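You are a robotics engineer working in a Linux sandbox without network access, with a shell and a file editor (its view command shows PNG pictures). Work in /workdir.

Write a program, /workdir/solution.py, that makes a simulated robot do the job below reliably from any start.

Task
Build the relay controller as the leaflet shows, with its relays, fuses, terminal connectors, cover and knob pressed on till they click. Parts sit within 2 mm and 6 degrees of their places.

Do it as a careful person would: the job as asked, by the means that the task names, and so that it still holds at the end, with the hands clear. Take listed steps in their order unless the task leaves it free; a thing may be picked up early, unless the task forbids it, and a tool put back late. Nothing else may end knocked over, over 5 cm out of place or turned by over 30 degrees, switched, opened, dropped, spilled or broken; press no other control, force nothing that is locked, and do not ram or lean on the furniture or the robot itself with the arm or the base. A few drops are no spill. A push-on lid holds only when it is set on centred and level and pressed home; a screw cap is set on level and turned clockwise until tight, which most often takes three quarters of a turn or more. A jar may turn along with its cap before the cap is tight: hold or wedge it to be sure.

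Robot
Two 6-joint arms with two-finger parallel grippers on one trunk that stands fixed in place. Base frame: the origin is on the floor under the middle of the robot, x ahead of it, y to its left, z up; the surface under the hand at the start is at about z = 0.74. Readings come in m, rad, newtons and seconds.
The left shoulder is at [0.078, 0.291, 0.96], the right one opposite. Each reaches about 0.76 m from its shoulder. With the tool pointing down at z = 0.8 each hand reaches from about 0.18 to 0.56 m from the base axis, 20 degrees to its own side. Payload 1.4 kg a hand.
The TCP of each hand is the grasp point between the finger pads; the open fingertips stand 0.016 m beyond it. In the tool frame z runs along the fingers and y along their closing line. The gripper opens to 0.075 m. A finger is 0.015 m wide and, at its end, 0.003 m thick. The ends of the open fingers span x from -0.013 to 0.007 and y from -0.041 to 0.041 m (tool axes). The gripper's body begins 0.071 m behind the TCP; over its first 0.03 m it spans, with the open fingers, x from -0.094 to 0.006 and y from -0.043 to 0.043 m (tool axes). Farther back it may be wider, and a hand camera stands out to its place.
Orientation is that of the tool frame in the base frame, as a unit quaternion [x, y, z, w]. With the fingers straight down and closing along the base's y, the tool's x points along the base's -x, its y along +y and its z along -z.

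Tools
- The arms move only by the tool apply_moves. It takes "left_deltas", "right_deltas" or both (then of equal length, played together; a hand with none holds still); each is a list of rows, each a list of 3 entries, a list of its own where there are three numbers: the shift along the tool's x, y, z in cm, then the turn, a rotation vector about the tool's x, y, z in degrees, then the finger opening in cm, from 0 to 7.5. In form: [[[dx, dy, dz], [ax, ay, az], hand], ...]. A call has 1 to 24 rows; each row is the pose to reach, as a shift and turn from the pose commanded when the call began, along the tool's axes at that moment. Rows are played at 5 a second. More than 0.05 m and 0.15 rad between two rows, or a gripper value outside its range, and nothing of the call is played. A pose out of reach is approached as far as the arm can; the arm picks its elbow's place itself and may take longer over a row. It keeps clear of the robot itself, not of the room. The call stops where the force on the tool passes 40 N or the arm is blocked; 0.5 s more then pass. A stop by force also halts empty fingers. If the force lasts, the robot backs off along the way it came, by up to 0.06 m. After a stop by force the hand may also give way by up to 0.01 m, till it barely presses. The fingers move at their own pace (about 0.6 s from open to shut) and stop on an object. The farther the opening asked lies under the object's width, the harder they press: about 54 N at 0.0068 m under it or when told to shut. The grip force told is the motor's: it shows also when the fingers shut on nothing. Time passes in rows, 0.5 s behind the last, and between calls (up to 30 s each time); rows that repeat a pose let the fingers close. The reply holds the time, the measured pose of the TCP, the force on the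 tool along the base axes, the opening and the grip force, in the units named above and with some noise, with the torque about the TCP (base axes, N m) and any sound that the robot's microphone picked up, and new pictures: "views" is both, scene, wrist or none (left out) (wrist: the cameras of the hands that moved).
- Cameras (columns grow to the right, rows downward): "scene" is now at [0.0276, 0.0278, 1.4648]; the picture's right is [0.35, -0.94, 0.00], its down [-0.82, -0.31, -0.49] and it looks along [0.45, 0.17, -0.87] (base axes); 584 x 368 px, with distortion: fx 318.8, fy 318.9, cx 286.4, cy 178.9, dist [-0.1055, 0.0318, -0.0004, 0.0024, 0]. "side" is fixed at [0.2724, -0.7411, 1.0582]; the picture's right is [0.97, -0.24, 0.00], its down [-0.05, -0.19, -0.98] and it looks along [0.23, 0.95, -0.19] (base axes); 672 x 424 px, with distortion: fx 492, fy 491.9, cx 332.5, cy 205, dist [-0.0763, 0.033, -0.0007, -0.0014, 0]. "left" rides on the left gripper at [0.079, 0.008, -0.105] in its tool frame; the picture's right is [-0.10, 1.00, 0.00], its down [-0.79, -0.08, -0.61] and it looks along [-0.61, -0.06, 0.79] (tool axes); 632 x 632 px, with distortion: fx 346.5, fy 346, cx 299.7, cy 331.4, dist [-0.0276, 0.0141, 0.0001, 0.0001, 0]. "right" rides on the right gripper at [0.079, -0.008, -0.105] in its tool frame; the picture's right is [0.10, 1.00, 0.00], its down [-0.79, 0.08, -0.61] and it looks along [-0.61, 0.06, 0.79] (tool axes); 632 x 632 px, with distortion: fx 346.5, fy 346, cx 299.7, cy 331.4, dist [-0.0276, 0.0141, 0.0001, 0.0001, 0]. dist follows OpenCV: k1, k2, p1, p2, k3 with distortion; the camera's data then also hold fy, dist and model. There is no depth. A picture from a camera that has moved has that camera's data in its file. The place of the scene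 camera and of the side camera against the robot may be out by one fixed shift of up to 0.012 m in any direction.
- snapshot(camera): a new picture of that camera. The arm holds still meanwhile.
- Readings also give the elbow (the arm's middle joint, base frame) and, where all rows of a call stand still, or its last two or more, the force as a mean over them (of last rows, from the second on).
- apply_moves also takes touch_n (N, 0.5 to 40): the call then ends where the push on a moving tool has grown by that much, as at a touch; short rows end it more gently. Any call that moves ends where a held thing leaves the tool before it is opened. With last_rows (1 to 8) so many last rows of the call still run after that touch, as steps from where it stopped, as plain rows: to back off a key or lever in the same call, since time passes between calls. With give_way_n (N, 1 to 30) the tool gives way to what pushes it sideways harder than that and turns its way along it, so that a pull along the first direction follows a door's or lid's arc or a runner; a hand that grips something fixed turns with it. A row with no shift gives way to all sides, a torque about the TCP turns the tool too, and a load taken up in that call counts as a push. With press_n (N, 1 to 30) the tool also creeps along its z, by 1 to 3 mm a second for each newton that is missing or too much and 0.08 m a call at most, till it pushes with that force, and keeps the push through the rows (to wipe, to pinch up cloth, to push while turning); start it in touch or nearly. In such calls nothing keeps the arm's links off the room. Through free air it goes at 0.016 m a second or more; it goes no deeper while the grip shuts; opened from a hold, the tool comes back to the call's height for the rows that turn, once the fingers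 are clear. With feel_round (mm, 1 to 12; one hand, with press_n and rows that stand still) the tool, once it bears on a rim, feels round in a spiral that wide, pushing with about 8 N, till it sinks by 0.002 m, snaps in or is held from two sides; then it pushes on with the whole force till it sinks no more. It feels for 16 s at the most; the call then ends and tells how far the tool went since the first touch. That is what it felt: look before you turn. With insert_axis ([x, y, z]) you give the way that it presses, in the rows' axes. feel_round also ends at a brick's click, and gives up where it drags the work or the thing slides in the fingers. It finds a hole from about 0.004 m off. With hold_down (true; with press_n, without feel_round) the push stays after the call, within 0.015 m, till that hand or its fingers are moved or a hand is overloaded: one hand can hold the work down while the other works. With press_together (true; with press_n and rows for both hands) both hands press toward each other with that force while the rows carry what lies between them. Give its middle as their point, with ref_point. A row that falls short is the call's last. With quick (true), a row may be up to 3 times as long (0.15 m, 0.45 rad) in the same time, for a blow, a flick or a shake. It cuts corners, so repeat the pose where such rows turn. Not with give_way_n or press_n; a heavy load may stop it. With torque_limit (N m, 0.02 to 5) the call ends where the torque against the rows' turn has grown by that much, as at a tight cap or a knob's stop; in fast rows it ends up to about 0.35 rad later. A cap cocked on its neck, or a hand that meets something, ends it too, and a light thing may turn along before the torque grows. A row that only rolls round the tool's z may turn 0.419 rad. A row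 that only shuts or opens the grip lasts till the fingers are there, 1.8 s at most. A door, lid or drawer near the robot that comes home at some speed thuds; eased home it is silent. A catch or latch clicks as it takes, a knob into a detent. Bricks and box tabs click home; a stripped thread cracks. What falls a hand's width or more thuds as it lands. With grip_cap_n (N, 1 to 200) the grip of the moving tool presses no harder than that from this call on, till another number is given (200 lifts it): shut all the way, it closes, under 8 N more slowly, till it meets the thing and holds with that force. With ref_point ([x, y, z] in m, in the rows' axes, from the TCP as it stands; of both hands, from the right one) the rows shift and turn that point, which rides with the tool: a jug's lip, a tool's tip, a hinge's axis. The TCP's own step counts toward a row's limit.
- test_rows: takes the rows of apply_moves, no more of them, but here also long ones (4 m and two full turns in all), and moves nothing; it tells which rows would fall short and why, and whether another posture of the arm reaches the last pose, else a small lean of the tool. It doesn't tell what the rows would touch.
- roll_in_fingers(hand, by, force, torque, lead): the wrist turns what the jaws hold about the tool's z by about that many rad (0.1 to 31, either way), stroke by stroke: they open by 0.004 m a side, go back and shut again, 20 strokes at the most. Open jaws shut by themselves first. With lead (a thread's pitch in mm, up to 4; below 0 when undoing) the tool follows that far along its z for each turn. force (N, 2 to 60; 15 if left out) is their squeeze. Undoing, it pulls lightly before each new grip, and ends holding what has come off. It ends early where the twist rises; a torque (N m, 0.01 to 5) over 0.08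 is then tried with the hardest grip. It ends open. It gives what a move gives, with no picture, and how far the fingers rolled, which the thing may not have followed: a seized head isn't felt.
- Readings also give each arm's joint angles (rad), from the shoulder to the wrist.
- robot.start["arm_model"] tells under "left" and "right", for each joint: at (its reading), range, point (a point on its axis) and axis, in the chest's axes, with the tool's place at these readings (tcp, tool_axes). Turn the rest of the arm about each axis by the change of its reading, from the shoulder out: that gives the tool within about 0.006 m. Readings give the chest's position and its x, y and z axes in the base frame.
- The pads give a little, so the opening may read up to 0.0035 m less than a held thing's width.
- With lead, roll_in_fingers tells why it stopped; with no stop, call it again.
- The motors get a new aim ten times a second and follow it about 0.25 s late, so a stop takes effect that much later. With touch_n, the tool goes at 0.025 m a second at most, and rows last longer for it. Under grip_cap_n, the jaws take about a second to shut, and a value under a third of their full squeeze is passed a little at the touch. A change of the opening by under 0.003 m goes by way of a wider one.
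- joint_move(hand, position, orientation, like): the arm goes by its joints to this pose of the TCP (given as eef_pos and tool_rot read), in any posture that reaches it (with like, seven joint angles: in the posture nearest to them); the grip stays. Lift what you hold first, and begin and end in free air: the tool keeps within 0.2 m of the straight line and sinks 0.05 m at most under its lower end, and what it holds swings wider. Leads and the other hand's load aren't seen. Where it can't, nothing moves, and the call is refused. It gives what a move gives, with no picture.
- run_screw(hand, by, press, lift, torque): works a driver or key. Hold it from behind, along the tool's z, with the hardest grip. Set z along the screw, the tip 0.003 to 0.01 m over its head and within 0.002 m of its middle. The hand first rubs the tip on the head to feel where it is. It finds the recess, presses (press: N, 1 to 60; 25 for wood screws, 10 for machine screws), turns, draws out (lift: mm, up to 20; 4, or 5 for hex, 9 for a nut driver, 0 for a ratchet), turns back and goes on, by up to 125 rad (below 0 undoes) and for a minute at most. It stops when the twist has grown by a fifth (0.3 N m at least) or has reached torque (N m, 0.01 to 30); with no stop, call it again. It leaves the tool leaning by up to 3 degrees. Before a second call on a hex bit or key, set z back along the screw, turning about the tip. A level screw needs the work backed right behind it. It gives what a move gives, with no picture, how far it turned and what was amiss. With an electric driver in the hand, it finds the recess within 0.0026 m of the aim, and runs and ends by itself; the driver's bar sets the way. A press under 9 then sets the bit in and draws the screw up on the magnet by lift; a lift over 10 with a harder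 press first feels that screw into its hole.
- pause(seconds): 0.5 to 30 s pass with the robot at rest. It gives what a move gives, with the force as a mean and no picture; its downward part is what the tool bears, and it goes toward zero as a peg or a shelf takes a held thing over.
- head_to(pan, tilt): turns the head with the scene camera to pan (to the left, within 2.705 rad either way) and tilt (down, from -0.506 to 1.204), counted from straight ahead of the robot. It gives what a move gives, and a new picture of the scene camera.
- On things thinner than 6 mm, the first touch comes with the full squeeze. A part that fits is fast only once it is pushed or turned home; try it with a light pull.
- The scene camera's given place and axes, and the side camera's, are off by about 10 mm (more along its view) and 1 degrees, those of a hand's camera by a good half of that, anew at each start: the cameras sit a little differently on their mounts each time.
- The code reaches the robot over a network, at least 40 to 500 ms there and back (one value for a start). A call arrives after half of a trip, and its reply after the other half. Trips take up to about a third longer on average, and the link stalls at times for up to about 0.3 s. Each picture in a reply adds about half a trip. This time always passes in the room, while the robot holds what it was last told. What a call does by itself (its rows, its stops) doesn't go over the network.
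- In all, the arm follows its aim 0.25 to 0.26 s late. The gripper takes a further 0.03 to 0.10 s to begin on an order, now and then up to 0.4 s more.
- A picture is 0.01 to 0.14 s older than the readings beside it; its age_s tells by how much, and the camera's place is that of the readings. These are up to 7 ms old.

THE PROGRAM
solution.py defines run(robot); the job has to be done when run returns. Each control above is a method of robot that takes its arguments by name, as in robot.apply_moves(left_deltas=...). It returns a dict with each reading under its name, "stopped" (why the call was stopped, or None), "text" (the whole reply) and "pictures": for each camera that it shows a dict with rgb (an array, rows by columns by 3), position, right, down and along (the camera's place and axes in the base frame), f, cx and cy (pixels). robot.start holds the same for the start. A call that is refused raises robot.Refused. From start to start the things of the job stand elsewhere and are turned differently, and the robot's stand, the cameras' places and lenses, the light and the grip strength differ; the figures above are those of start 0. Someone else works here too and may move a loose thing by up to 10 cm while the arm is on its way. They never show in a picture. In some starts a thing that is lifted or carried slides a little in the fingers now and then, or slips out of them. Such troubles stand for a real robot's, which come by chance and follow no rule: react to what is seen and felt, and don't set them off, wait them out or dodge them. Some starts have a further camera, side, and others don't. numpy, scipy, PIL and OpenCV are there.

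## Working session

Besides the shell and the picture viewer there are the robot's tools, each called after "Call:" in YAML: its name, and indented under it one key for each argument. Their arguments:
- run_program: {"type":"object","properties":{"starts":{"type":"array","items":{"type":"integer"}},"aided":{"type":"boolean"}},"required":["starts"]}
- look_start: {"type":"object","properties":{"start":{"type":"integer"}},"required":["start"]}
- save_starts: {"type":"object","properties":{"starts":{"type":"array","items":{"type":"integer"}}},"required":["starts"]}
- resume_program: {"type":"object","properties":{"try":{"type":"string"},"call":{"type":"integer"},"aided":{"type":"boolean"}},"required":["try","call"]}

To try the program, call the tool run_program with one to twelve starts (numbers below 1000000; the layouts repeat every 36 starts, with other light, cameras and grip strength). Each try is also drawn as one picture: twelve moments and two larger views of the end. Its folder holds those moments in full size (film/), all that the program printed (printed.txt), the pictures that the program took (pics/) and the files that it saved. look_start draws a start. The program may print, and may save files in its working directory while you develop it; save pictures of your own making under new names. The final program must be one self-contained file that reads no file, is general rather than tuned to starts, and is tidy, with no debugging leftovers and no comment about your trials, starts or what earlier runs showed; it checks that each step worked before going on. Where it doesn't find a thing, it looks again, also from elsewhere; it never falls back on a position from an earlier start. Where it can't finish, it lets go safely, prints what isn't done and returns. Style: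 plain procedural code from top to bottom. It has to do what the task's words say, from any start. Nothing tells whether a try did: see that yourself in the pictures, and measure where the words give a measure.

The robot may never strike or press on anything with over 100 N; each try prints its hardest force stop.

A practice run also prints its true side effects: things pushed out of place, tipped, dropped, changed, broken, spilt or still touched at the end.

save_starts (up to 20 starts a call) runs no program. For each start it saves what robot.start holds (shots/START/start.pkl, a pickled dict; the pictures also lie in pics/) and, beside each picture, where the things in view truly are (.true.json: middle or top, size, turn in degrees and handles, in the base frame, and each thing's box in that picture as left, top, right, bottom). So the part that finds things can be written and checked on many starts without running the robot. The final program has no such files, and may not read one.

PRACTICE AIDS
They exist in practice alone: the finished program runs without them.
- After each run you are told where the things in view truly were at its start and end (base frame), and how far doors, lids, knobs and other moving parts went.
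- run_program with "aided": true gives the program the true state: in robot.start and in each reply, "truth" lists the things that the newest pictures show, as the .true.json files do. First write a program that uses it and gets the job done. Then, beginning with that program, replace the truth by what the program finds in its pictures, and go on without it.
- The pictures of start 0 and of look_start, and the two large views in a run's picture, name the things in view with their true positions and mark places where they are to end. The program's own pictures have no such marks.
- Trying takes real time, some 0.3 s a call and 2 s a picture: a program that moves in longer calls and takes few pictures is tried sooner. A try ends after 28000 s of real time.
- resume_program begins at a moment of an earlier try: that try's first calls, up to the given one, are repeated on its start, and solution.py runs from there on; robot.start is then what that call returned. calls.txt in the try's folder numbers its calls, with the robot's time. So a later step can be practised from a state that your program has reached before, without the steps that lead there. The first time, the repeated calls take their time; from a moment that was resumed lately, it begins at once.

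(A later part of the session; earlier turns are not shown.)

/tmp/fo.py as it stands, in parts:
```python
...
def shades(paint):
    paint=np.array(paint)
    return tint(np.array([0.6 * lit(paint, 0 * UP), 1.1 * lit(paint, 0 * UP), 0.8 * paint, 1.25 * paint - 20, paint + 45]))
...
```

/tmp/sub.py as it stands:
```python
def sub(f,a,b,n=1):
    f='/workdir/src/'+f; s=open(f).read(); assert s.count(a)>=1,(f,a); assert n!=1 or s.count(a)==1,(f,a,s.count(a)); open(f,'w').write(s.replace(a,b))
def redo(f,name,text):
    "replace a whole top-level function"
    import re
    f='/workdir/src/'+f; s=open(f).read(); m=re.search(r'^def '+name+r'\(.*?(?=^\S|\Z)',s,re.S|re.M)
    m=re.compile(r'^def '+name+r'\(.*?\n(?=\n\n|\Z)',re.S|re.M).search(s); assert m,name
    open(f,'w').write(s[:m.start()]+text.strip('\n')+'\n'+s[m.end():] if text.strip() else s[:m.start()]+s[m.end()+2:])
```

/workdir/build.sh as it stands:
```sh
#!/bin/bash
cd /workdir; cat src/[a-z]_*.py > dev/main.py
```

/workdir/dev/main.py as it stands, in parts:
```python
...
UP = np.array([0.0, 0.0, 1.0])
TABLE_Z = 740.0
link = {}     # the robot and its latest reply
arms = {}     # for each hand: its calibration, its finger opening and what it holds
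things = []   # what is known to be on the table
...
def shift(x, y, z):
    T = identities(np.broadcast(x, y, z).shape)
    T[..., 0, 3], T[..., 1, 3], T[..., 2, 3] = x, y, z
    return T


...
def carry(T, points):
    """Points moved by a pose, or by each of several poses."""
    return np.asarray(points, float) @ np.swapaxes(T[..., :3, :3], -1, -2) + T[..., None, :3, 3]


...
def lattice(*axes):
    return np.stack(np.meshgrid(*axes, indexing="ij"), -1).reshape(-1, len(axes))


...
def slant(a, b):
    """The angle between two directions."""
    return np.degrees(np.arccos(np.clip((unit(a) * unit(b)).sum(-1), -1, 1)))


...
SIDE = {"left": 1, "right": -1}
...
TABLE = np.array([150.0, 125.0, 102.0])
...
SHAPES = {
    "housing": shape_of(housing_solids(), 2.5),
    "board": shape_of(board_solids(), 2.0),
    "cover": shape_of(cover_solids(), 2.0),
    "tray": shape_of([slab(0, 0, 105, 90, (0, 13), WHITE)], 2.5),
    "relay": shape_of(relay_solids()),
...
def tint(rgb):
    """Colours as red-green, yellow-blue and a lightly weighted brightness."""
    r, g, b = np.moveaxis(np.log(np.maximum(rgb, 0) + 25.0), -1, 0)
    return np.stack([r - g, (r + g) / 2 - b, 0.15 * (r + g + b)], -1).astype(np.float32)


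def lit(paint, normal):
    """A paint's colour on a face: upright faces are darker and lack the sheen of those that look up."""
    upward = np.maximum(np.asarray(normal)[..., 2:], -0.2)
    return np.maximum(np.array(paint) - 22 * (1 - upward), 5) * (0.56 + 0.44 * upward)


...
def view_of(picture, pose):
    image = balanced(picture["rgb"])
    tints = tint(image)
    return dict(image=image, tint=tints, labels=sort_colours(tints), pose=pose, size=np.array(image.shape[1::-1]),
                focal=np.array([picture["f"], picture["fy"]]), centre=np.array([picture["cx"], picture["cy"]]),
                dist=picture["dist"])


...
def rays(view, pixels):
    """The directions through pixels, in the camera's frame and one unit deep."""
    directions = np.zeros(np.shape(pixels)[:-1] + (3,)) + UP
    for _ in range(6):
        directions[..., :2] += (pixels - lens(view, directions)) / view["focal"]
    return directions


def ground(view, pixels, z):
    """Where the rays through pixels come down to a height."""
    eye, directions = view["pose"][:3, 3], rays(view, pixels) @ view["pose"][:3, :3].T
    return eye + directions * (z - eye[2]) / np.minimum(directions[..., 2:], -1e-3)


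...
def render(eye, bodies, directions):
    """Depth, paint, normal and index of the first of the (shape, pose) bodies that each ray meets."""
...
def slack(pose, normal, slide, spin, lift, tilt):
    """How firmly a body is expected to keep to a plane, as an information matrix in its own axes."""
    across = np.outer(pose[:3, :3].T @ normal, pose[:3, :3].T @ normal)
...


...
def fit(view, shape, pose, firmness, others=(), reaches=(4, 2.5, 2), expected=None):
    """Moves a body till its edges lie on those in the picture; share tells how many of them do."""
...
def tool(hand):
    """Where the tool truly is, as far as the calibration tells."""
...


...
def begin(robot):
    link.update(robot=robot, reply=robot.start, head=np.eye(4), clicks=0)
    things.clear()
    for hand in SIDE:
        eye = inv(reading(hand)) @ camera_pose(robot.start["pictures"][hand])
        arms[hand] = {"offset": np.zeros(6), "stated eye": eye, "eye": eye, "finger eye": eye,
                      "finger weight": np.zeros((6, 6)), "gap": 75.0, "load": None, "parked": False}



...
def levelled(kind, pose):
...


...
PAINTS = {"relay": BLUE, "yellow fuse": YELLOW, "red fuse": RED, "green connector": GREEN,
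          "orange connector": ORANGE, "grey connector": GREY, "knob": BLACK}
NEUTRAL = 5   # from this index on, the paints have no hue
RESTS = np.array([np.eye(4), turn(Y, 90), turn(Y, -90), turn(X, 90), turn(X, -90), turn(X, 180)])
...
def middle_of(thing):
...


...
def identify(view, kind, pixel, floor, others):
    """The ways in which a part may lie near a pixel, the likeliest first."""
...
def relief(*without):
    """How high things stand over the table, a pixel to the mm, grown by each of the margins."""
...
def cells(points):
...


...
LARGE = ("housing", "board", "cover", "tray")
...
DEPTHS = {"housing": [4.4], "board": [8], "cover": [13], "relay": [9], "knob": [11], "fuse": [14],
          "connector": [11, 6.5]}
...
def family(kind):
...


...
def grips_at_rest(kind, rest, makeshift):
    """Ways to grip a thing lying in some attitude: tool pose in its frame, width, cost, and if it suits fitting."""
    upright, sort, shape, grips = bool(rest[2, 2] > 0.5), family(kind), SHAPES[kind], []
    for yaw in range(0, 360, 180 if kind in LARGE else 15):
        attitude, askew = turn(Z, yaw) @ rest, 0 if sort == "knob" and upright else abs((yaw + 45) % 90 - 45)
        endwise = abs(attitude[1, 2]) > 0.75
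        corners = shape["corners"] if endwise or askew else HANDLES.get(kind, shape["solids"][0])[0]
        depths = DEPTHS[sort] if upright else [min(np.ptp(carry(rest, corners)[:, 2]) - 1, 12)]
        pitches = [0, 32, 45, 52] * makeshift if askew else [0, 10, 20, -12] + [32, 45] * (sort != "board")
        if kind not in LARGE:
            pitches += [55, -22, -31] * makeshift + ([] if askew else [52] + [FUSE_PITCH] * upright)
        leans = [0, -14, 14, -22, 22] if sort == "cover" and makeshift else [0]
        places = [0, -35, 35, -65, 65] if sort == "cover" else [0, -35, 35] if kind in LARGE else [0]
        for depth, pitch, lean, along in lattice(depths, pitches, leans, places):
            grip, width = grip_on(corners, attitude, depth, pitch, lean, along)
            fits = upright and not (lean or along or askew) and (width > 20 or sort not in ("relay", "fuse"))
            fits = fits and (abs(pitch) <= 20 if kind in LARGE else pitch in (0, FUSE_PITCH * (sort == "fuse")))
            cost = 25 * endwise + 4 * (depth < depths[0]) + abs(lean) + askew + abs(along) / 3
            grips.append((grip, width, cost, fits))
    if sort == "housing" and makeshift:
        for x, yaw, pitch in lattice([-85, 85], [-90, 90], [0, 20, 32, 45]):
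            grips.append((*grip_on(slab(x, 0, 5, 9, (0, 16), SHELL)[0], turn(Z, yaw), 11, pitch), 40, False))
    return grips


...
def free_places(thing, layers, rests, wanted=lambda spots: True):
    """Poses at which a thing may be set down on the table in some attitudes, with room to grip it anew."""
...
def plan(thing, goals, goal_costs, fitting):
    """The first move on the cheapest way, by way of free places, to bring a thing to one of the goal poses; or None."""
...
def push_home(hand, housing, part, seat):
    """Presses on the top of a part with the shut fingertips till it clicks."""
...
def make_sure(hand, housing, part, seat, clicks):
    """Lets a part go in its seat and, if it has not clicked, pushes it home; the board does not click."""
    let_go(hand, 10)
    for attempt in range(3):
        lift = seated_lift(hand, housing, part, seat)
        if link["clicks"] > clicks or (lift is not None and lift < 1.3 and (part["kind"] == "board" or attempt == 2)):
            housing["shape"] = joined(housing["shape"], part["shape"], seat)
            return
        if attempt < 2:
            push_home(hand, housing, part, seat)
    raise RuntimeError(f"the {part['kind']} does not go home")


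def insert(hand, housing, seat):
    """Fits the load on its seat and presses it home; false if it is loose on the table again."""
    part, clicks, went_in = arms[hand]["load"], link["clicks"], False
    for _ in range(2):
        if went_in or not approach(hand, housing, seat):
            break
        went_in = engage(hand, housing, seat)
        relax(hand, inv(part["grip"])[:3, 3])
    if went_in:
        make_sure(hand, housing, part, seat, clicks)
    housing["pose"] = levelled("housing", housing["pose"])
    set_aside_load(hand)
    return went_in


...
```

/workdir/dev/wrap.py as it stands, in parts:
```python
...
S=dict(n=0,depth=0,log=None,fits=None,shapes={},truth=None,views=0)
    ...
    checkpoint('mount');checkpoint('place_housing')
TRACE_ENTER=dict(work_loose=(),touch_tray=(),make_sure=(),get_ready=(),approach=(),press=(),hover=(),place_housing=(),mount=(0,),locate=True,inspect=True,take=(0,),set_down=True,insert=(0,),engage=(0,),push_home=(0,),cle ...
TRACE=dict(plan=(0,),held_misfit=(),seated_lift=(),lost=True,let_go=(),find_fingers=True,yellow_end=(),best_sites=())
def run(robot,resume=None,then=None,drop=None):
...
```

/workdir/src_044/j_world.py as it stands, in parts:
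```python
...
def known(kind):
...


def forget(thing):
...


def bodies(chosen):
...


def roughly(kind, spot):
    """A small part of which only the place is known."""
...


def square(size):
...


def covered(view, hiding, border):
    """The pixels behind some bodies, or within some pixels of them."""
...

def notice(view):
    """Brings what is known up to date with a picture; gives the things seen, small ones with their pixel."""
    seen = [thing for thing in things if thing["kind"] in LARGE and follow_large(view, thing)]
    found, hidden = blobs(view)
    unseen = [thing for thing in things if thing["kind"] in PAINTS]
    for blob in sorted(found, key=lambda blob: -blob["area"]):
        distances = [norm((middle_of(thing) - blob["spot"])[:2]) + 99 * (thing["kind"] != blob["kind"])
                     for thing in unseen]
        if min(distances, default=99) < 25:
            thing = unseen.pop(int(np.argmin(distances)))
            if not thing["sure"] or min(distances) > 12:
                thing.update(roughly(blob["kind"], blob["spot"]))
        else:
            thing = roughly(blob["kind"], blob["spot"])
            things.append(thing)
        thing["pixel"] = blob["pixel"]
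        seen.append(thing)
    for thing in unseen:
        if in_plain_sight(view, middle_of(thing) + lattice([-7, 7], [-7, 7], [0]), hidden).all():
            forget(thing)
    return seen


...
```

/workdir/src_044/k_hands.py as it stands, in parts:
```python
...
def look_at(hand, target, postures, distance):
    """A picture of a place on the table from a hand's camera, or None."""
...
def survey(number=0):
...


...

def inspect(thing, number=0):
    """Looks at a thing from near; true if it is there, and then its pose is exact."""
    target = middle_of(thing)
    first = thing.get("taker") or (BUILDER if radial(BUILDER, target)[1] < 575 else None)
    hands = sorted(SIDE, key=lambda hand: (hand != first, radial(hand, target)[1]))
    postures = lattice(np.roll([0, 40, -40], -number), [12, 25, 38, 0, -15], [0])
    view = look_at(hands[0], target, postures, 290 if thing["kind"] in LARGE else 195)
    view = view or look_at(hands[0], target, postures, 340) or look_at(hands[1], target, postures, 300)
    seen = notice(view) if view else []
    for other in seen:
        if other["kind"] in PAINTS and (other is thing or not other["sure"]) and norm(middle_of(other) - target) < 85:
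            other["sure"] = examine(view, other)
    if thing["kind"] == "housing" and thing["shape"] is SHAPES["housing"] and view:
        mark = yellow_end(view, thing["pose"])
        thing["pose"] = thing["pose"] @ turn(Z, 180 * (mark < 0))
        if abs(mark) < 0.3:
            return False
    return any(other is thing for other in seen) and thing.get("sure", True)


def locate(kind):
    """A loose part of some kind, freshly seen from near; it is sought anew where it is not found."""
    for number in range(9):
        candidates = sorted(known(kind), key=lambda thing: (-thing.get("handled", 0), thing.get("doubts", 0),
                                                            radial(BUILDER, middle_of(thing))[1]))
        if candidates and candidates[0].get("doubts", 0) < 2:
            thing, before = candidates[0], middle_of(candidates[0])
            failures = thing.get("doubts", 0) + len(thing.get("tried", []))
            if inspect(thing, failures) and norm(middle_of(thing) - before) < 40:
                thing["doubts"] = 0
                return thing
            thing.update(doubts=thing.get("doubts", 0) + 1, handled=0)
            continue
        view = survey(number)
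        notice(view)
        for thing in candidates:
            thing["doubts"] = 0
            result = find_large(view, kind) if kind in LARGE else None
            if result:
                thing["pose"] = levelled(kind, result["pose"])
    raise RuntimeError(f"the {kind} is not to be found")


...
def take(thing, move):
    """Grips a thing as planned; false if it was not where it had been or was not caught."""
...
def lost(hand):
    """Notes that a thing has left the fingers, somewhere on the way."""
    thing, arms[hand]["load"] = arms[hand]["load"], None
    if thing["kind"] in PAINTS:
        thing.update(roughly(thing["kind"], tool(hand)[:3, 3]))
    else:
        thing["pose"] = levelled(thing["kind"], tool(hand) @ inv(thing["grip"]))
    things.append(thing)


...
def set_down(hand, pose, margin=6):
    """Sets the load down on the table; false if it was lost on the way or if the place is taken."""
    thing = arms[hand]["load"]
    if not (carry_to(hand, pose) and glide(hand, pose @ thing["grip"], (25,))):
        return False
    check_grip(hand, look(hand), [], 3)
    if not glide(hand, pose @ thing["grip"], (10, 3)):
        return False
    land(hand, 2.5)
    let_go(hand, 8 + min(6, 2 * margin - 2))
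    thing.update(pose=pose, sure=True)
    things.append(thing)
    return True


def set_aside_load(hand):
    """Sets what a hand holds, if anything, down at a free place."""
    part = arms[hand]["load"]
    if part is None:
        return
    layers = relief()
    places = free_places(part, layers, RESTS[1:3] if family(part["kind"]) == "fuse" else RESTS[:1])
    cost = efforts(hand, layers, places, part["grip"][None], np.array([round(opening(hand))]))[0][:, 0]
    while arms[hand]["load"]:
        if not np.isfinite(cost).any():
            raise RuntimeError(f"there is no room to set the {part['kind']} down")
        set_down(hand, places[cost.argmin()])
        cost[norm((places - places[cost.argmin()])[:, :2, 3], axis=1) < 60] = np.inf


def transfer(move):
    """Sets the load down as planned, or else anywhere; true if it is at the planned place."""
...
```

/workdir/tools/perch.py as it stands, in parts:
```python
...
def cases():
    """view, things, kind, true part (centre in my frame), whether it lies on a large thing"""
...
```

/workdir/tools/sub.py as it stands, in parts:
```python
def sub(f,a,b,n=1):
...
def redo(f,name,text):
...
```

View /workdir/v.png

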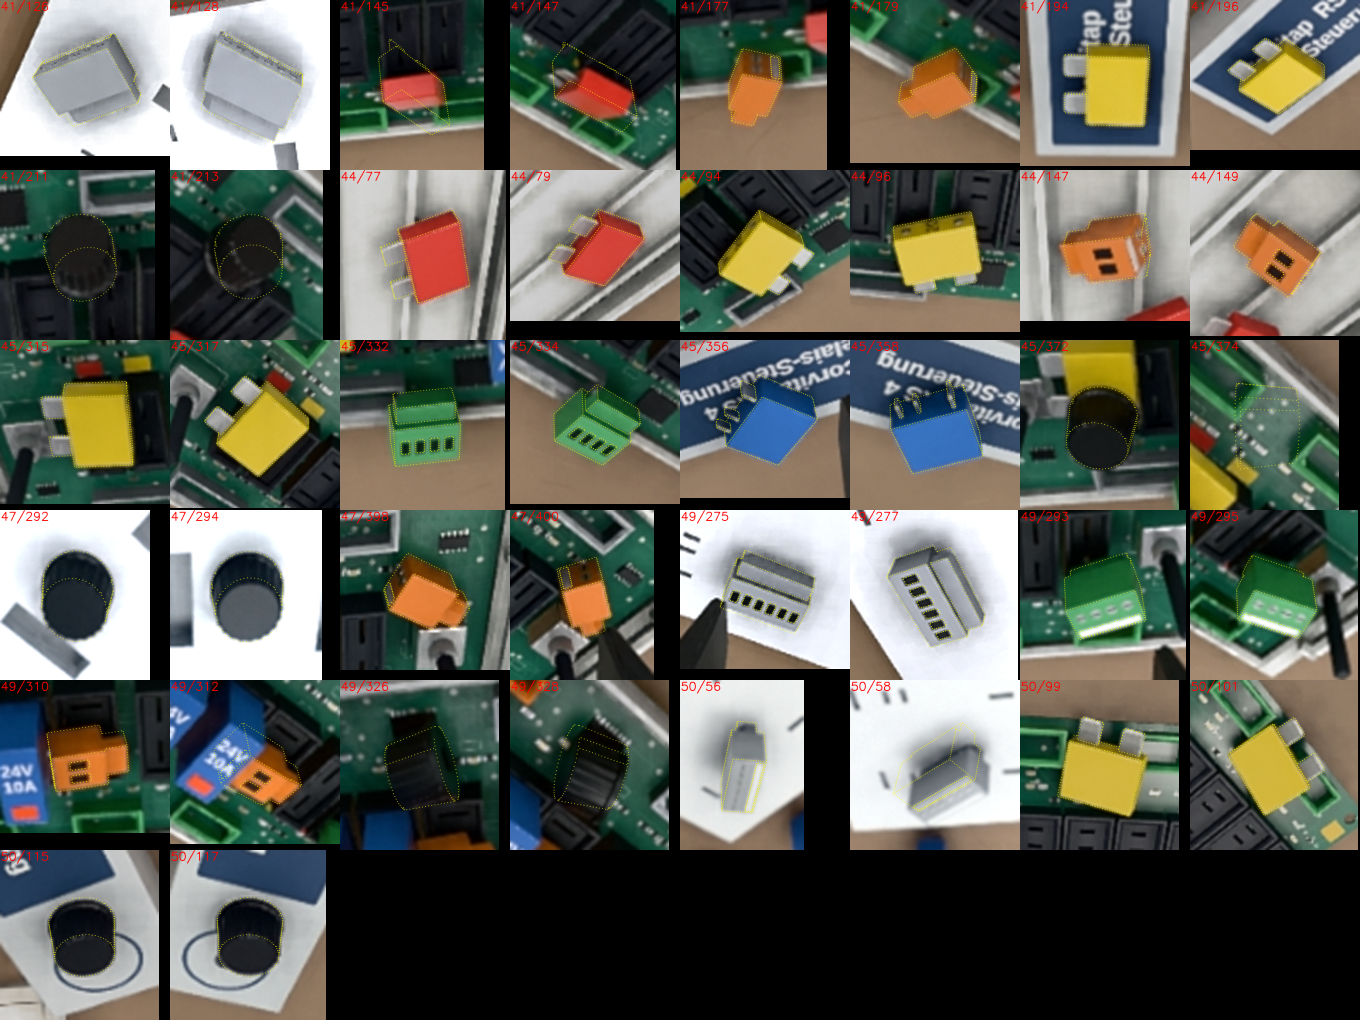

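```bash
cd /workdir; export OMP_NUM_THREADS=1; python - <<'E'
import sys; sys.path.insert(0,'tools')
from sub import *
redo('f_parts','sort_colours','''def shades(paint):
    """The tints that a paint takes on, from deep shadow to sheen."""
    paint = np.array(paint)
    return tint(np.array([0.6 * lit(paint, 0 * UP), 1.1 * lit(paint, 0 * UP), 0.8 * paint, 1.25 * paint - 20,
                          paint + 45]))


def sort_colours(tints):
    """For each tint the index of the part in PAINTS that it may belong to, or -1 for the table."""
    samples = [(index, shade) for index, paint in enumerate(PAINTS.values()) for shade in shades(paint)]
    samples += [(-1, tint(TABLE * gain)) for gain in (0.3, 0.45, 0.7, 1.1)]
    labels, centres = map(np.array, zip(*samples))
    return labels[((centres ** 2).sum(1) - 2 * tints @ centres.T).argmin(-1)]
''')
s=open('src/j_world.py').read()
s=s.rstrip('\n')+'''


def standing_out(view, kind, background):
    """The pixels that look more like a small part of some kind than like the bodies that are expected there."""
    seen, pixels = view["tint"], np.stack(np.meshgrid(*map(np.arange, view["size"])), -1).reshape(-1, 2)
    expected = tint(lit(*render(view["pose"], background, rays(view, pixels))[1:3])).reshape(seen.shape)
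    usual = np.min([norm(seen - np.roll(expected, by, (0, 1)), axis=-1) for by in lattice([-3, 0, 3], [-3, 0, 3])], 0)
    own = np.min([norm(seen - shade, axis=-1) for shade in shades(PAINTS[kind])], 0)
    same_hue = np.minimum(view["labels"], NEUTRAL) == min(list(PAINTS).index(kind), NEUTRAL)
    return same_hue & (own + 0.05 < usual) & ~covered(view, view["screens"], 5)


def sunk(view, shape, pose, heights):
    """A part's pose, moved along the line of sight till it rests on what is under it."""
    ray = pose[:3, 3] - view["pose"][:3, 3]
    poses = shift(*np.outer(ray / ray[2], np.arange(25, -25, -0.5))) @ pose
    points = carry(poses, shape["points"])
    return poses[((points[..., 2] < TABLE_Z + heights.take(cells(points))).mean(1) > 0.015).argmax()]


def find_on(view, carrier, kind):
    """A small part of some kind that lies on or in a large thing, or None."""
    shape, small = SHAPES[kind], [thing for thing in things if thing["kind"] in PAINTS]
    background = view["screens"] + bodies(thing for thing in things if thing["kind"] in LARGE)
    odd, heights = standing_out(view, kind, background), cv2.erode(relief(*small)[0], square(3))
    marked = dict(view, labels=np.where(odd, list(PAINTS).index(kind), -1))
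    mass = cv2.GaussianBlur(odd.astype(np.float32), (0, 0), 8) * covered(view, bodies([carrier]), 10)
    for _ in range(4):
        _, peak, _, pixel = cv2.minMaxLoc(mass)
        if peak < 0.3:
            break
        cv2.circle(mass, pixel, 30, 0, -1)
        pixel, levels = np.array(pixel, float), np.arange(60)
        under = heights.take(cells(ground(view, pixel, TABLE_Z + 9 + levels[:, None])))
        pose = identify(marked, kind, pixel, TABLE_Z + levels[under >= levels].max(), background)[0]["pose"]
        pose = sunk(view, shape, pose, heights)
        result = fit(view, shape, pose, slack(pose, UP, 3, 6, 1, 6), background)
        if result["share"] > 0.47:
            return dict(kind=kind, shape=shape, pose=sunk(view, shape, result["pose"], heights), sure=True)
    return None
'''
open('src/j_world.py','w').write(s)

sub('k_hands','''def inspect(thing, number=0):
    """Looks at a thing from near; true if it is there, and then its pose is exact."""
    target = middle_of(thing)
''','''def look_near(thing, number):
    """A near picture of a thing, from another side for each number, or None."""
    target = middle_of(thing)
''')
sub('k_hands','''    view = view or look_at(hands[0], target, postures, 340) or look_at(hands[1], target, postures, 300)
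    seen = notice(view) if view else []
''','''    return view or look_at(hands[0], target, postures, 340) or look_at(hands[1], target, postures, 300)


def inspect(thing, number=0):
    """Looks at a thing from near; true if it is there, and then its pose is exact."""
    target, view = middle_of(thing), look_near(thing, number)
    seen = notice(view) if view else []
''')
sub('k_hands','''    for number in range(9):
        candidates = sorted(''','''    for number in range(9):
        while link["fallen"]:
            retrieve(link["fallen"].pop())
        candidates = sorted(''')
sub('k_hands','''        notice(view)
        for thing in candidates:
''','''        notice(view)
        if kind in PAINTS and not known(kind) and number % 3 == 2:
            retrieve(kind)
        for thing in candidates:
''')
sub('k_hands','''    if thing["kind"] in PAINTS:
        thing.update(roughly(thing["kind"], tool(hand)[:3, 3]))
    else:
        thing["pose"] = levelled(thing["kind"], tool(hand) @ inv(thing["grip"]))
    things.append(thing)
''','''    if thing["kind"] in PAINTS:
        link["fallen"].append(thing["kind"])
    else:
        things.append(dict(thing, pose=levelled(thing["kind"], tool(hand) @ inv(thing["grip"]))))
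''')
sub('k_hands','''    places = free_places(part, layers, RESTS[1:3] if family(part["kind"]) == "fuse" else RESTS[:1])
''','''    places = free_places(part, layers, steady_rests(part))
''')
sub('k_hands','''def set_aside_load(hand):''','''def steady_rests(part):
    return RESTS[1:3] if family(part["kind"]) == "fuse" else RESTS[:1]


def set_aside_load(hand):''')
s=open('src/k_hands.py').read()
s=s.rstrip('\n')+'''


def lift_off(part):
    """Takes a small part from a large thing and sets it on the table; true if it was caught."""
    things.append(part)
    places = free_places(part, relief(), steady_rests(part))
    move = plan(part, places, np.zeros(len(places)), False)
    caught = move is not None and take(part, move)
    forget(part)
    if caught:
        transfer(move)
    return caught


def retrieve(kind):
    """Seeks a small part that has fallen, first on the table and then on the large things, and lifts it off them."""
    before, tried = [id(thing) for thing in known(kind)], []
    notice(survey())
    for carrier in [thing for each in LARGE for thing in known(each)]:
        for number in range(6):
            if any(inspect(thing) for thing in known(kind) if id(thing) not in before):
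                return
            view = look_near(carrier, number)
            part = find_on(view, carrier, kind) if view and notice(view) else None
            if part is None and number >= 2:
                break
            if part:
                part["tried"] = tried
                if lift_off(part):
                    return
                tried = part["tried"]
'''
open('src/k_hands.py','w').write(s)
sub('d_motion','head=np.eye(4), clicks=0)','head=np.eye(4), clicks=0, fallen=[])')
sub('l_fit','''    """Lets a part go in its seat and, if it has not clicked, pushes it home; the board does not click."""''','''    """Lets a part go and, unless it has clicked, pushes it home; false if it has toppled. The board has no click."""''')
sub('l_fit','''            return
        if attempt < 2:
            push_home(hand, housing, part, seat)
    raise RuntimeError(f"the {part['kind']} does not go home")
''','''            return True
        if attempt < 2:
            push_home(hand, housing, part, seat)
    if lift is not None or part["kind"] in LARGE:
        raise RuntimeError(f"the {part['kind']} does not go home")
    link["fallen"].append(part["kind"])
    return False
''')
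sub('l_fit','''    if went_in:
        make_sure(hand, housing, part, seat, clicks)
''','''    went_in = went_in and make_sure(hand, housing, part, seat, clicks)
''')
sub('l_fit','false if it is loose on the table again','false if it is loose again')
E
./build.sh; cat > /tmp/fo2.py <<'E'
import sys; sys.path[:0]=['/workdir/dev','/workdir/tools']
from perch import *
import time
from scipy.spatial import ConvexHull
for h in SIDE: arms[h]=dict(offset=np.zeros(6))
link['table']=ConvexHull(lattice([190,900],[-400,750])).equations
for k,(name,v,th,kind,L,p) in enumerate(cases()):
    things[:]=th;t=time.time()
    r=find_on(v,L,kind);sh=SHAPES[kind];s='-'
    if r:
        c=carry(r['pose'],[(sh['low']+sh['high'])/2])[0]
        s=f"{(c-p['c']).round().astype(int)} t{slant(r['pose'][:3,2],UP):.0f}/{p['tilt']}" if p else 'none'
        things[:]=[x for x in things if x['kind'] in LARGE+('leaflet',) or norm(middle_of(x)-c)>25]+[r]
        places=free_places(r,relief(),steady_rests(r));m=plan(r,places,np.zeros(len(places)),False)
        s+=' NOPLAN' if m is None else f" {m['hand'][0]}{slant((r['pose']@m['grip'])[:3,2],-UP):.0f} w{m['width']} m{m['margins'][0]}"
    if p or r: print(name,kind[:6],L['kind'][:4],s,f'{time.time()-t:.0f}s',end=' | ' if k%2==0 else '\n')
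E
python /tmp/fo2.py
```

```text
41/126 grey c tray [2 0 0] t91/90 r53 w33 m3 1s | 41/128 grey c tray [2 0 0] t91/90 r53 w33 m3 3s
41/145 red fu hous - 1s | 41/147 red fu hous - 1s
41/177 orange hous [ 2  0 -1] t90/90 l52 w14 m1 2s | 41/179 orange hous [ 2  1 -1] t90/90 l53 w14 m1 2s
41/194 yellow cove [0 0 0] t90/90 l1 w29 m1 1s | 41/196 yellow cove [0 0 1] t89/90 l1 w29 m3 1s
41/211 knob hous - 3s | 41/213 knob hous - 2s
44/77 red fu hous [-1  0 -1] t101/103 l12 w29 m1 1s | 44/79 red fu hous [-1  0 -1] t103/103 l14 w29 m1 2s
44/94 yellow boar [ 3  2 -3] t89/88 l7 w29 m1 1s | 44/96 yellow boar [ 1  2 -2] t89/88 l7 w29 m1 1s
44/147 orange hous [-3  0  4] t95/64 l5 w13 m3 2s | 44/149 orange hous [-1 -1 -1] t66/64 l14 w13 m6 2s
45/315 yellow hous [-1  0  0] t93/90 l3 w29 m3 1s | 45/317 yellow hous [-1  0 -1] t90/90 l12 w29 m3 2s
45/332 green  hous [ 1  0 -1] t88/89 l8 w23 m1 2s | 45/334 green  hous [ 1  0 -2] t89/89 l8 w24 m3 2s
45/356 relay cove [0 1 0] t90/90 l32 w29 m3 2s | 45/358 relay cove [0 1 0] t90/90 l32 w29 m3 2s
45/372 knob hous [  6  -1 -10] t3/0 l3 w22 m6 2s | 45/374 knob hous - 3s
47/292 knob tray [ 0 -1  0] t1/0 r1 w22 m6 2s | 47/294 knob tray - 2s
47/398 orange hous [0 0 1] t90/90 NOPLAN 7s | 47/400 orange hous [0 1 0] t90/90 NOPLAN 7s
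49/275 grey c tray [ 0 -1  0] t87/90 r3 w33 m3 2s | 49/277 grey c tray [-1 -1  0] t89/90 r1 w33 m3 2s
49/293 green  hous [ 4  3 -4] t4/3 l4 w14 m10 1s | 49/295 green  hous [ 2  5 -4] t5/3 l5 w14 m10 1s
49/310 orange hous [ 1  1 -1] t82/81 l8 w13 m1 2s | 49/312 orange hous - 1s
49/326 knob hous [ 2  2 -1] t7/92 l52 w22 m3 2s | 49/328 knob hous - 3s
50/56 grey c tray [0 0 0] t1/0 l1 w14 m10 1s | 50/58 grey c tray - 3s
50/99 yellow boar [ 1  1 -1] t96/95 NOPLAN 6s | 50/101 yellow boar [ 0 -2  6] t93/95 l19 w29 m3 2s
50/115 knob cove [-1 -1  0] t1/0 l1 w22 m6 1s | 50/117 knob cove [-1 -1  0] t1/0 l1 w22 m6 1s
50/132 green  boar none l25 w23 m1 6s | 50/134 green  boar none l23 w23 m1 6s
```

```bash
cd /workdir; export OMP_NUM_THREADS=1; python - <<'E'
import sys; sys.path.insert(0,'tools')
from sub import *
sub('k_hands','''        things.append(dict(thing, pose=levelled(thing["kind"], tool(hand) @ inv(thing["grip"]))))
''','''        thing["pose"] = levelled(thing["kind"], tool(hand) @ inv(thing["grip"]))
        things.append(thing)
''')
sub('h_plan','''        depths = DEPTHS[sort] if upright else [min(np.ptp(carry(rest, corners)[:, 2]) - 1, 12)]
''','''        deepest = min(np.ptp(carry(rest, corners)[:, 2]) - 1, 12)
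        depths = DEPTHS[sort] if upright else [deepest] + [0.6 * deepest] * makeshift
''')
s=open('dev/wrap.py').read()
s=s.replace("TRACE_ENTER=dict(","TRACE_ENTER=dict(retrieve=True,lift_off=True,").replace("TRACE=dict(","TRACE=dict(find_on=(0,),")
open('dev/wrap.py','w').write(s)
E
./build.sh; python /tmp/fo2.py | grep -o "\(47/398\|47/400\|50/99\|50/132\)[^|]*"; cat tools/lg.py; cat > solution.py <<'E'
import sys; sys.path.insert(0,'/workdir/dev')
import wrap
def run(robot): wrap.run(robot,drop=lambda load:wrap.S['rng'].random()<.17)
E
```

```text
47/398 orange hous [0 0 1] t90/90 l53 w24 m1 8s 
47/400 orange hous [0 1 0] t90/90 l52 w24 m1 7s
50/99 yellow boar [ 1  1 -1] t96/95 l17 w39 m1 9s 
50/132 green  boar none l25 w23 m6 8s 
"""lg.py RUN [from [to]] [-v]: compact log"""
import sys,re,glob
a=[x for x in sys.argv[1:] if x[0]!='-'];v='-v' in sys.argv
lo=int(a[1]) if len(a)>1 else 0;hi=int(a[2]) if len(a)>2 else 10**9
out=[];cur='';last=None
for l in open(sorted(glob.glob(f'/workdir/runs/{a[0]}*'))[0]+'/log.txt'):
    m=re.match(r'\s*(\d+)\s+([\d.]+)\s+(.*)',l)
    if not m: cur+='\n'+l.rstrip();continue
    n,t,s=int(m[1]),float(m[2]),m[3].strip()
    if not lo<=n<=hi: continue
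    w=s.split()
    if v: out.append(f'{n} '+s.replace('share ','')[:190]);continue
    if w[0] in('mount','place_housing','withdraw'): out.append(cur);cur=f'#{n} {t:.0f}s {s}:'
    elif w[0]=='plan':
        m=re.search(r'-> \[(\w)\w+ w(\d+).*?->\((.*?)\) cost (\d+) goal (\w+)',s);cur+=f' [{m[1]}{m[2]} c{m[4]}'+('' if m[5]!='None' else ' via '+re.sub(r'\.\d','',m[3]))+']' if m else ' [NOPLAN]'
    elif w[0] in('take','set_down','approach','engage','press'): cur+=f' {w[0][:3].upper()}{n}'
    elif w[0] in('clear_away','set_aside_load','push_home','lost','REFUSED'): cur+=' '+s[:44].upper()+f'@{n}'
    elif w[0]=='refit': cur+=' '+re.search(r'share 0?(\S+)',s)[1]
    elif w[0]=='identify': cur+=' i'+w[2][0]+re.search(r'share 0?(\S+)',s)[1]
    elif w[0]=='held_misfit':
        x=re.findall(r'-?\d+\.?\d*',s);cur+=f'({float(x[0]):.1f},{float(x[1]):.1f},{float(x[3]):.0f}°,z{float(x[4]):.1f})' if x else '(None)'
    elif w[0]=='seated_lift': cur+=' lift='+w[2]
    elif w[0]=='!!': cur+=' '+re.sub(r"[{}']|heard: ",'',s[3:]).replace('  ',' ').replace('[ ','[')[:90].upper()
    elif s.startswith('= False'): cur+=f' ✗{n}'
    elif w[0] in('END','Traceback','NOTE'): cur+=' '+s
out.append(cur);print('\n'.join(out))
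```

```bash
cd /workdir; python - <<'E'
s=open('tools/lg.py').read()
s=s.replace("'lost','REFUSED'","'lost','REFUSED','retrieve','lift_off'")
s=s.replace("    elif w[0]=='refit'","    elif w[0]=='find_on': cur+=' fo'+('-' if 'None' in s else '+')\n    elif w[0]=='refit'")
s=s.replace("print('\\n'.join(out))","txt='\\n'.join(out)\nfor a,b in ((r'HEARD: SNAP \\[[^]]*\\]','SNAP'),(r'HEARD: THUD[^[]*\\[[^]]*\\]','THUD'),(',-?0°',''),(' c0',''),(r'STOPPED: STOPPED IN ','')): txt=re.sub(a,b,txt)\nprint(txt)")
open('tools/lg.py','w').write(s)
E
```

```text
(no output)
```

Call:
run_program:
  starts: [257,287,52,53,54,55]
  aided: true

```text
start 257: the program ran to its end; ended at 2097 s after 1051 calls; force stops 0; side effects: none; picture: runs/048_start257/film.png
truly, at the start (base frame, m): grey controller housing middle [0.42, 0.161, 0.751], turned 73.0 degrees; green controller board middle [0.341, 0.484, 0.768], turned 119.0 degrees; blue plug-in relay middle [0.232, -0.084, 0.756], turned 90.0 degrees; blue plug-in relay middle [0.271, 0.005, 0.756], turned -110.0 degrees; blue plug-in relay middle [0.591, 0.218, 0.756], turned 153.0 degrees; blue plug-in relay middle [0.532, -0.018, 0.756], turned 167.0 degrees; yellow blade fuse middle [0.281, 0.197, 0.744], turned -65.0 degrees; red blade fuse middle [0.268, -0.08, 0.744], turned -10.0 degrees; green terminal connector middle [0.262, 0.089, 0.752], turned 15.0 degrees; green terminal connector middle [0.251, 0.132, 0.752], turned 43.0 degrees; green terminal connector middle [0.493, -0.283, 0.752], turned -167.0 degrees; orange terminal connector middle [0.309, 0.107, 0.752], turned 126.0 degrees; grey terminal connector middle [0.245, -0.2, 0.752], turned 159.0 degrees; grey controller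 cover middle [0.351, 0.329, 0.758], turned -180.0 degrees; black knob middle [0.531, 0.315, 0.748], turned 158.0 degrees; white parts tray middle [0.38, -0.1, 0.746], turned -90.0 degrees
truly, at the end (base frame, m): grey controller housing middle [0.408, 0.185, 0.751], turned -94.0 degrees; green controller board middle [0.408, 0.185, 0.777], turned -94.0 degrees; blue plug-in relay middle [0.411, 0.23, 0.768], turned -94.0 degrees; blue plug-in relay middle [0.413, 0.251, 0.768], turned -94.0 degrees; blue plug-in relay middle [0.409, 0.209, 0.768], turned -94.0 degrees; blue plug-in relay middle [0.408, 0.188, 0.768], turned -94.0 degrees; yellow blade fuse middle [0.406, 0.165, 0.766], turned 86.0 degrees; red blade fuse middle [0.405, 0.148, 0.766], turned -94.0 degrees; green terminal connector middle [0.367, 0.188, 0.764], turned -94.0 degrees; green terminal connector middle [0.37, 0.234, 0.764], turned -94.0 degrees; green terminal connector middle [0.364, 0.142, 0.764], turned -94.0 degrees; orange terminal connector middle [0.452, 0.228, 0.764], turned -94.0 degrees; grey terminal connector middle [0.446, 0.152, 0.764], turned -94.0 degrees; grey controller cover middle [0.408, 0.185, 0.775], turned -94.0 degrees; black knob middle [0.403, 0.122, 0.802], turned 82.0 degrees
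fitted: board
fitted: relay
fitted: relay
fitted: relay
fitted: relay
fitted: yellow fuse
fitted: red fuse
fitted: green connector
fitted: green connector
fitted: green connector
fitted: grey connector
fitted: orange connector
fitted: cover
fitted: knob
calls 1051 clock 2097.0 cpu 197

start 287: the program ran to its end; ended at 493 s after 224 calls; force stops 0; side effects: none; picture: runs/048_start287/film.png
truly, at the start (base frame, m): grey controller housing middle [0.432, 0.363, 0.751], turned 16.0 degrees; green controller board middle [0.267, 0.585, 0.768], turned -120.0 degrees; blue plug-in relay middle [0.493, 0.076, 0.747], turned -115.0 degrees; blue plug-in relay middle [0.292, 0.282, 0.756], turned -61.0 degrees; blue plug-in relay middle [0.509, -0.022, 0.756], turned 62.0 degrees; blue plug-in relay middle [0.496, -0.183, 0.756], turned -49.0 degrees; yellow blade fuse middle [0.536, 0.204, 0.744], turned 13.0 degrees; red blade fuse middle [0.528, 0.101, 0.744], turned 22.0 degrees; green terminal connector middle [0.335, 0.189, 0.752], turned -109.0 degrees; green terminal connector middle [0.25, 0.167, 0.752], turned 27.0 degrees; green terminal connector middle [0.223, 0.052, 0.752], turned -110.0 degrees; orange terminal connector middle [0.465, 0.196, 0.752], turned 103.0 degrees; grey terminal connector middle [0.403, -0.154, 0.752], turned -13.0 degrees; grey controller cover middle [0.46, 0.553, 0.758], turned 170.0 degrees; black knob middle [0.251, 0.335, 0.748], turned -104.0 degrees; white parts tray middle [0.372, 0.008, 0.746], turned -90.0 degrees
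truly, at the end (base frame, m): grey controller housing middle [0.418, 0.402, 0.751], turned -75.0 degrees; green controller board middle [0.418, 0.402, 0.777], turned -75.0 degrees; blue plug-in relay middle [0.54, 0.024, 0.747], turned -33.0 degrees; blue plug-in relay middle [0.292, 0.282, 0.756], turned -61.0 degrees; blue plug-in relay middle [0.401, 0.466, 0.768], turned -75.0 degrees; blue plug-in relay middle [0.496, -0.183, 0.756], turned -49.0 degrees; yellow blade fuse middle [0.536, 0.204, 0.744], turned 13.0 degrees; red blade fuse middle [0.528, 0.101, 0.744], turned 22.0 degrees; green terminal connector middle [0.335, 0.189, 0.752], turned -109.0 degrees; green terminal connector middle [0.25, 0.167, 0.752], turned 27.0 degrees; green terminal connector middle [0.223, 0.052, 0.752], turned -110.0 degrees; orange terminal connector middle [0.465, 0.196, 0.752], turned 103.0 degrees; grey terminal connector middle [0.403, -0.154, 0.752], turned -13.0 degrees; grey controller cover middle [0.46, 0.553, 0.758], turned 170.0 degrees; black knob middle [0.251, 0.335, 0.748], turned -104.0 degrees
fitted: board
fitted: relay
stopped because the relay could not be fitted; not fitted: relay, relay, relay, yellow fuse, red fuse, green connector, green connector, green connector, grey connector, orange connector, cover, knob
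calls 224 clock 493.3 cpu 100

start 52: the program ran to its end; ended at 2226 s after 1122 calls; force stops 0; side effects: none; picture: runs/048_start52/film.png
truly, at the start (base frame, m): grey controller housing middle [0.344, 0.184, 0.751], turned -151.0 degrees; green controller board middle [0.386, 0.446, 0.768], turned 129.0 degrees; blue plug-in relay middle [0.306, -0.038, 0.756], turned 73.0 degrees; blue plug-in relay middle [0.51, 0.108, 0.756], turned 15.0 degrees; blue plug-in relay middle [0.639, -0.018, 0.756], turned -75.0 degrees; blue plug-in relay middle [0.364, -0.168, 0.754], turned 160.0 degrees; yellow blade fuse middle [0.494, 0.228, 0.744], turned -137.0 degrees; red blade fuse middle [0.411, -0.201, 0.744], turned -167.0 degrees; green terminal connector middle [0.339, -0.208, 0.752], turned 151.0 degrees; green terminal connector middle [0.615, 0.239, 0.752], turned -171.0 degrees; green terminal connector middle [0.307, 0.032, 0.752], turned -172.0 degrees; orange terminal connector middle [0.496, 0.149, 0.752], turned -143.0 degrees; grey terminal connector middle [0.547, 0.192, 0.752], turned -76.0 degrees; grey controller cover middle [0.598, 0.403, 0.758], turned 73.0 degrees; black knob middle [0.615, 0.175, 0.748], turned 48.0 degrees; white parts tray middle [0.444, -0.037, 0.746], turned -97.0 degrees
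truly, at the end (base frame, m): grey controller housing middle [0.371, 0.628, 0.751], turned 154.0 degrees; green controller board middle [0.371, 0.628, 0.777], turned 153.0 degrees; blue plug-in relay middle [0.43, 0.598, 0.768], turned 153.0 degrees; blue plug-in relay middle [0.411, 0.608, 0.768], turned 153.0 degrees; blue plug-in relay middle [0.374, 0.626, 0.768], turned 153.0 degrees; blue plug-in relay middle [0.393, 0.617, 0.768], turned 153.0 degrees; yellow blade fuse middle [0.353, 0.637, 0.766], turned -27.0 degrees; red blade fuse middle [0.338, 0.645, 0.766], turned -27.0 degrees; green terminal connector middle [0.348, 0.685, 0.764], turned 153.0 degrees; green terminal connector middle [0.389, 0.665, 0.764], turned 153.0 degrees; green terminal connector middle [0.43, 0.644, 0.764], turned 153.0 degrees; orange terminal connector middle [0.394, 0.571, 0.764], turned 153.0 degrees; grey terminal connector middle [0.326, 0.605, 0.764], turned 154.0 degrees; grey controller cover middle [0.371, 0.628, 0.775], turned 154.0 degrees; black knob middle [0.315, 0.656, 0.802], turned -67.0 degrees
fitted: board
fitted: relay
fitted: relay
fitted: relay
fitted: relay
fitted: yellow fuse
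fitted: red fuse
fitted: green connector
fitted: green connector
fitted: green connector
fitted: grey connector
fitted: orange connector
fitted: cover
fitted: knob
calls 1122 clock 2225.9 cpu 96

start 53: the program ran to its end; ended at 2604 s after 1184 calls; force stops 0; side effects: none; picture: runs/048_start53/film.png
truly, at the start (base frame, m): grey controller housing middle [0.53, 0.078, 0.751], turned -90.0 degrees; green controller board middle [0.384, 0.205, 0.768], turned -74.0 degrees; blue plug-in relay middle [0.326, -0.256, 0.756], turned 35.0 degrees; blue plug-in relay middle [0.654, 0.069, 0.756], turned 83.0 degrees; blue plug-in relay middle [0.648, -0.152, 0.756], turned -154.0 degrees; blue plug-in relay middle [0.653, -0.01, 0.756], turned -130.0 degrees; yellow blade fuse middle [0.436, -0.41, 0.744], turned 117.0 degrees; red blade fuse middle [0.638, -0.269, 0.744], turned -111.0 degrees; green terminal connector middle [0.392, 0.084, 0.752], turned -9.0 degrees; green terminal connector middle [0.339, -0.161, 0.752], turned -35.0 degrees; green terminal connector middle [0.626, -0.367, 0.752], turned -37.0 degrees; orange terminal connector middle [0.58, -0.064, 0.752], turned 6.0 degrees; grey terminal connector middle [0.443, -0.037, 0.752], turned 114.0 degrees; grey controller cover middle [0.498, 0.386, 0.758], turned 153.0 degrees; black knob middle [0.364, 0.337, 0.748], turned -178.0 degrees; white parts tray middle [0.48, -0.2, 0.746], turned -90.0 degrees
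truly, at the end (base frame, m): grey controller housing middle [0.428, 0.552, 0.751], turned 142.0 degrees; green controller board middle [0.429, 0.551, 0.777], turned 142.0 degrees; blue plug-in relay middle [0.481, 0.51, 0.768], turned 142.0 degrees; blue plug-in relay middle [0.464, 0.524, 0.768], turned 142.0 degrees; blue plug-in relay middle [0.431, 0.549, 0.768], turned 142.0 degrees; blue plug-in relay middle [0.447, 0.536, 0.768], turned 142.0 degrees; yellow blade fuse middle [0.413, 0.564, 0.766], turned -38.0 degrees; red blade fuse middle [0.4, 0.574, 0.766], turned -38.0 degrees; green terminal connector middle [0.49, 0.555, 0.764], turned 142.0 degrees; green terminal connector middle [0.454, 0.584, 0.764], turned 142.0 degrees; green terminal connector middle [0.418, 0.612, 0.764], turned 141.0 degrees; orange terminal connector middle [0.439, 0.491, 0.764], turned 141.0 degrees; grey terminal connector middle [0.38, 0.538, 0.764], turned 141.0 degrees; grey controller cover middle [0.428, 0.552, 0.775], turned 142.0 degrees; black knob middle [0.379, 0.59, 0.802], turned -17.0 degrees
fitted: board
fitted: relay
fitted: relay
fitted: relay
fitted: relay
fitted: yellow fuse
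fitted: red fuse
fitted: green connector
fitted: green connector
fitted: green connector
fitted: grey connector
fitted: orange connector
fitted: cover
fitted: knob
calls 1184 clock 2603.8 cpu 119

start 54: the program ran to its end; ended at 1765 s after 865 calls; force stops 0; side effects: none; picture: runs/048_start54/film.png
truly, at the start (base frame, m): grey controller housing middle [0.372, 0.255, 0.751], turned 85.0 degrees; green controller board middle [0.361, 0.501, 0.768], turned -49.0 degrees; blue plug-in relay middle [0.508, 0.261, 0.756], turned -27.0 degrees; blue plug-in relay middle [0.479, -0.217, 0.756], turned 114.0 degrees; blue plug-in relay middle [0.385, 0.098, 0.756], turned 131.0 degrees; blue plug-in relay middle [0.553, 0.037, 0.756], turned -172.0 degrees; yellow blade fuse middle [0.299, 0.106, 0.744], turned -50.0 degrees; red blade fuse middle [0.389, -0.201, 0.744], turned 179.0 degrees; green terminal connector middle [0.481, 0.217, 0.752], turned -160.0 degrees; green terminal connector middle [0.31, 0.047, 0.752], turned 164.0 degrees; green terminal connector middle [0.594, 0.052, 0.752], turned -51.0 degrees; orange terminal connector middle [0.555, -0.072, 0.747], turned 57.0 degrees; grey terminal connector middle [0.321, -0.21, 0.752], turned -102.0 degrees; grey controller cover middle [0.549, 0.425, 0.758], turned 55.0 degrees; black knob middle [0.575, 0.122, 0.748], turned 107.0 degrees; white parts tray middle [0.43, -0.05, 0.746], turned -90.0 degrees
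truly, at the end (base frame, m): grey controller housing middle [0.404, 0.307, 0.751], turned -92.0 degrees; green controller board middle [0.404, 0.307, 0.777], turned -93.0 degrees; blue plug-in relay middle [0.406, 0.352, 0.768], turned -93.0 degrees; blue plug-in relay middle [0.404, 0.31, 0.768], turned -93.0 degrees; blue plug-in relay middle [0.406, 0.373, 0.768], turned -93.0 degrees; blue plug-in relay middle [0.405, 0.331, 0.768], turned -93.0 degrees; yellow blade fuse middle [0.403, 0.287, 0.766], turned 87.0 degrees; red blade fuse middle [0.402, 0.27, 0.766], turned 87.0 degrees; green terminal connector middle [0.363, 0.309, 0.764], turned -93.0 degrees; green terminal connector middle [0.365, 0.355, 0.764], turned -93.0 degrees; green terminal connector middle [0.361, 0.263, 0.764], turned -93.0 degrees; orange terminal connector middle [0.447, 0.351, 0.764], turned -94.0 degrees; grey terminal connector middle [0.443, 0.275, 0.764], turned -92.0 degrees; grey controller cover middle [0.404, 0.307, 0.775], turned -92.0 degrees; black knob middle [0.401, 0.244, 0.802], turned -69.0 degrees
fitted: board
fitted: relay
fitted: relay
fitted: relay
fitted: relay
fitted: yellow fuse
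fitted: red fuse
fitted: green connector
fitted: green connector
fitted: green connector
fitted: grey connector
fitted: orange connector
fitted: cover
fitted: knob
calls 865 clock 1764.9 cpu 76

start 55: the program ran to its end; ended at 2050 s after 983 calls; force stops 0; side effects: unit knob on the floor; picture: runs/048_start55/film.png
truly, at the start (base frame, m): grey controller housing middle [0.57, 0.17, 0.751], turned -90.0 degrees; green controller board middle [0.53, 0.505, 0.768], turned -91.0 degrees; blue plug-in relay middle [0.624, -0.23, 0.756], turned 153.0 degrees; blue plug-in relay middle [0.359, -0.004, 0.756], turned -178.0 degrees; blue plug-in relay middle [0.685, 0.125, 0.756], turned 58.0 degrees; blue plug-in relay middle [0.666, 0.077, 0.756], turned 103.0 degrees; yellow blade fuse middle [0.405, 0.248, 0.744], turned -46.0 degrees; red blade fuse middle [0.38, 0.08, 0.744], turned -132.0 degrees; green terminal connector middle [0.487, 0.236, 0.752], turned -79.0 degrees; green terminal connector middle [0.488, -0.247, 0.752], turned -63.0 degrees; green terminal connector middle [0.706, 0.028, 0.752], turned -70.0 degrees; orange terminal connector middle [0.691, -0.123, 0.752], turned 147.0 degrees; grey terminal connector middle [0.448, 0.081, 0.752], turned -144.0 degrees; grey controller cover middle [0.694, 0.367, 0.758], turned 73.0 degrees; black knob middle [0.462, 0.176, 0.748], turned 141.0 degrees; white parts tray middle [0.53, -0.1, 0.746], turned -90.0 degrees
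truly, at the end (base frame, m): grey controller housing middle [0.406, 0.401, 0.751], turned 93.0 degrees; green controller board middle [0.406, 0.401, 0.777], turned 93.0 degrees; blue plug-in relay middle [0.406, 0.398, 0.768], turned 93.0 degrees; blue plug-in relay middle [0.41, 0.336, 0.768], turned 93.0 degrees; blue plug-in relay middle [0.409, 0.356, 0.768], turned 93.0 degrees; blue plug-in relay middle [0.408, 0.377, 0.768], turned 93.0 degrees; yellow blade fuse middle [0.405, 0.421, 0.766], turned -87.0 degrees; red blade fuse middle [0.404, 0.438, 0.767], turned -87.0 degrees; green terminal connector middle [0.45, 0.358, 0.764], turned 94.0 degrees; green terminal connector middle [0.444, 0.45, 0.764], turned 93.0 degrees; green terminal connector middle [0.447, 0.404, 0.764], turned 93.0 degrees; orange terminal connector middle [0.368, 0.353, 0.764], turned 93.0 degrees; grey terminal connector middle [0.364, 0.429, 0.764], turned 93.0 degrees; grey controller cover middle [0.406, 0.401, 0.775], turned 93.0 degrees; black knob middle [0.294, 0.468, 0.008], turned -152.0 degrees
fitted: board
fitted: relay
fitted: relay
fitted: relay
fitted: relay
fitted: yellow fuse
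fitted: red fuse
fitted: green connector
fitted: green connector
fitted: green connector
fitted: grey connector
fitted: orange connector
fitted: cover
stopped because the knob is not to be found; not fitted: knob
calls 983 clock 2050.3 cpu 138
```

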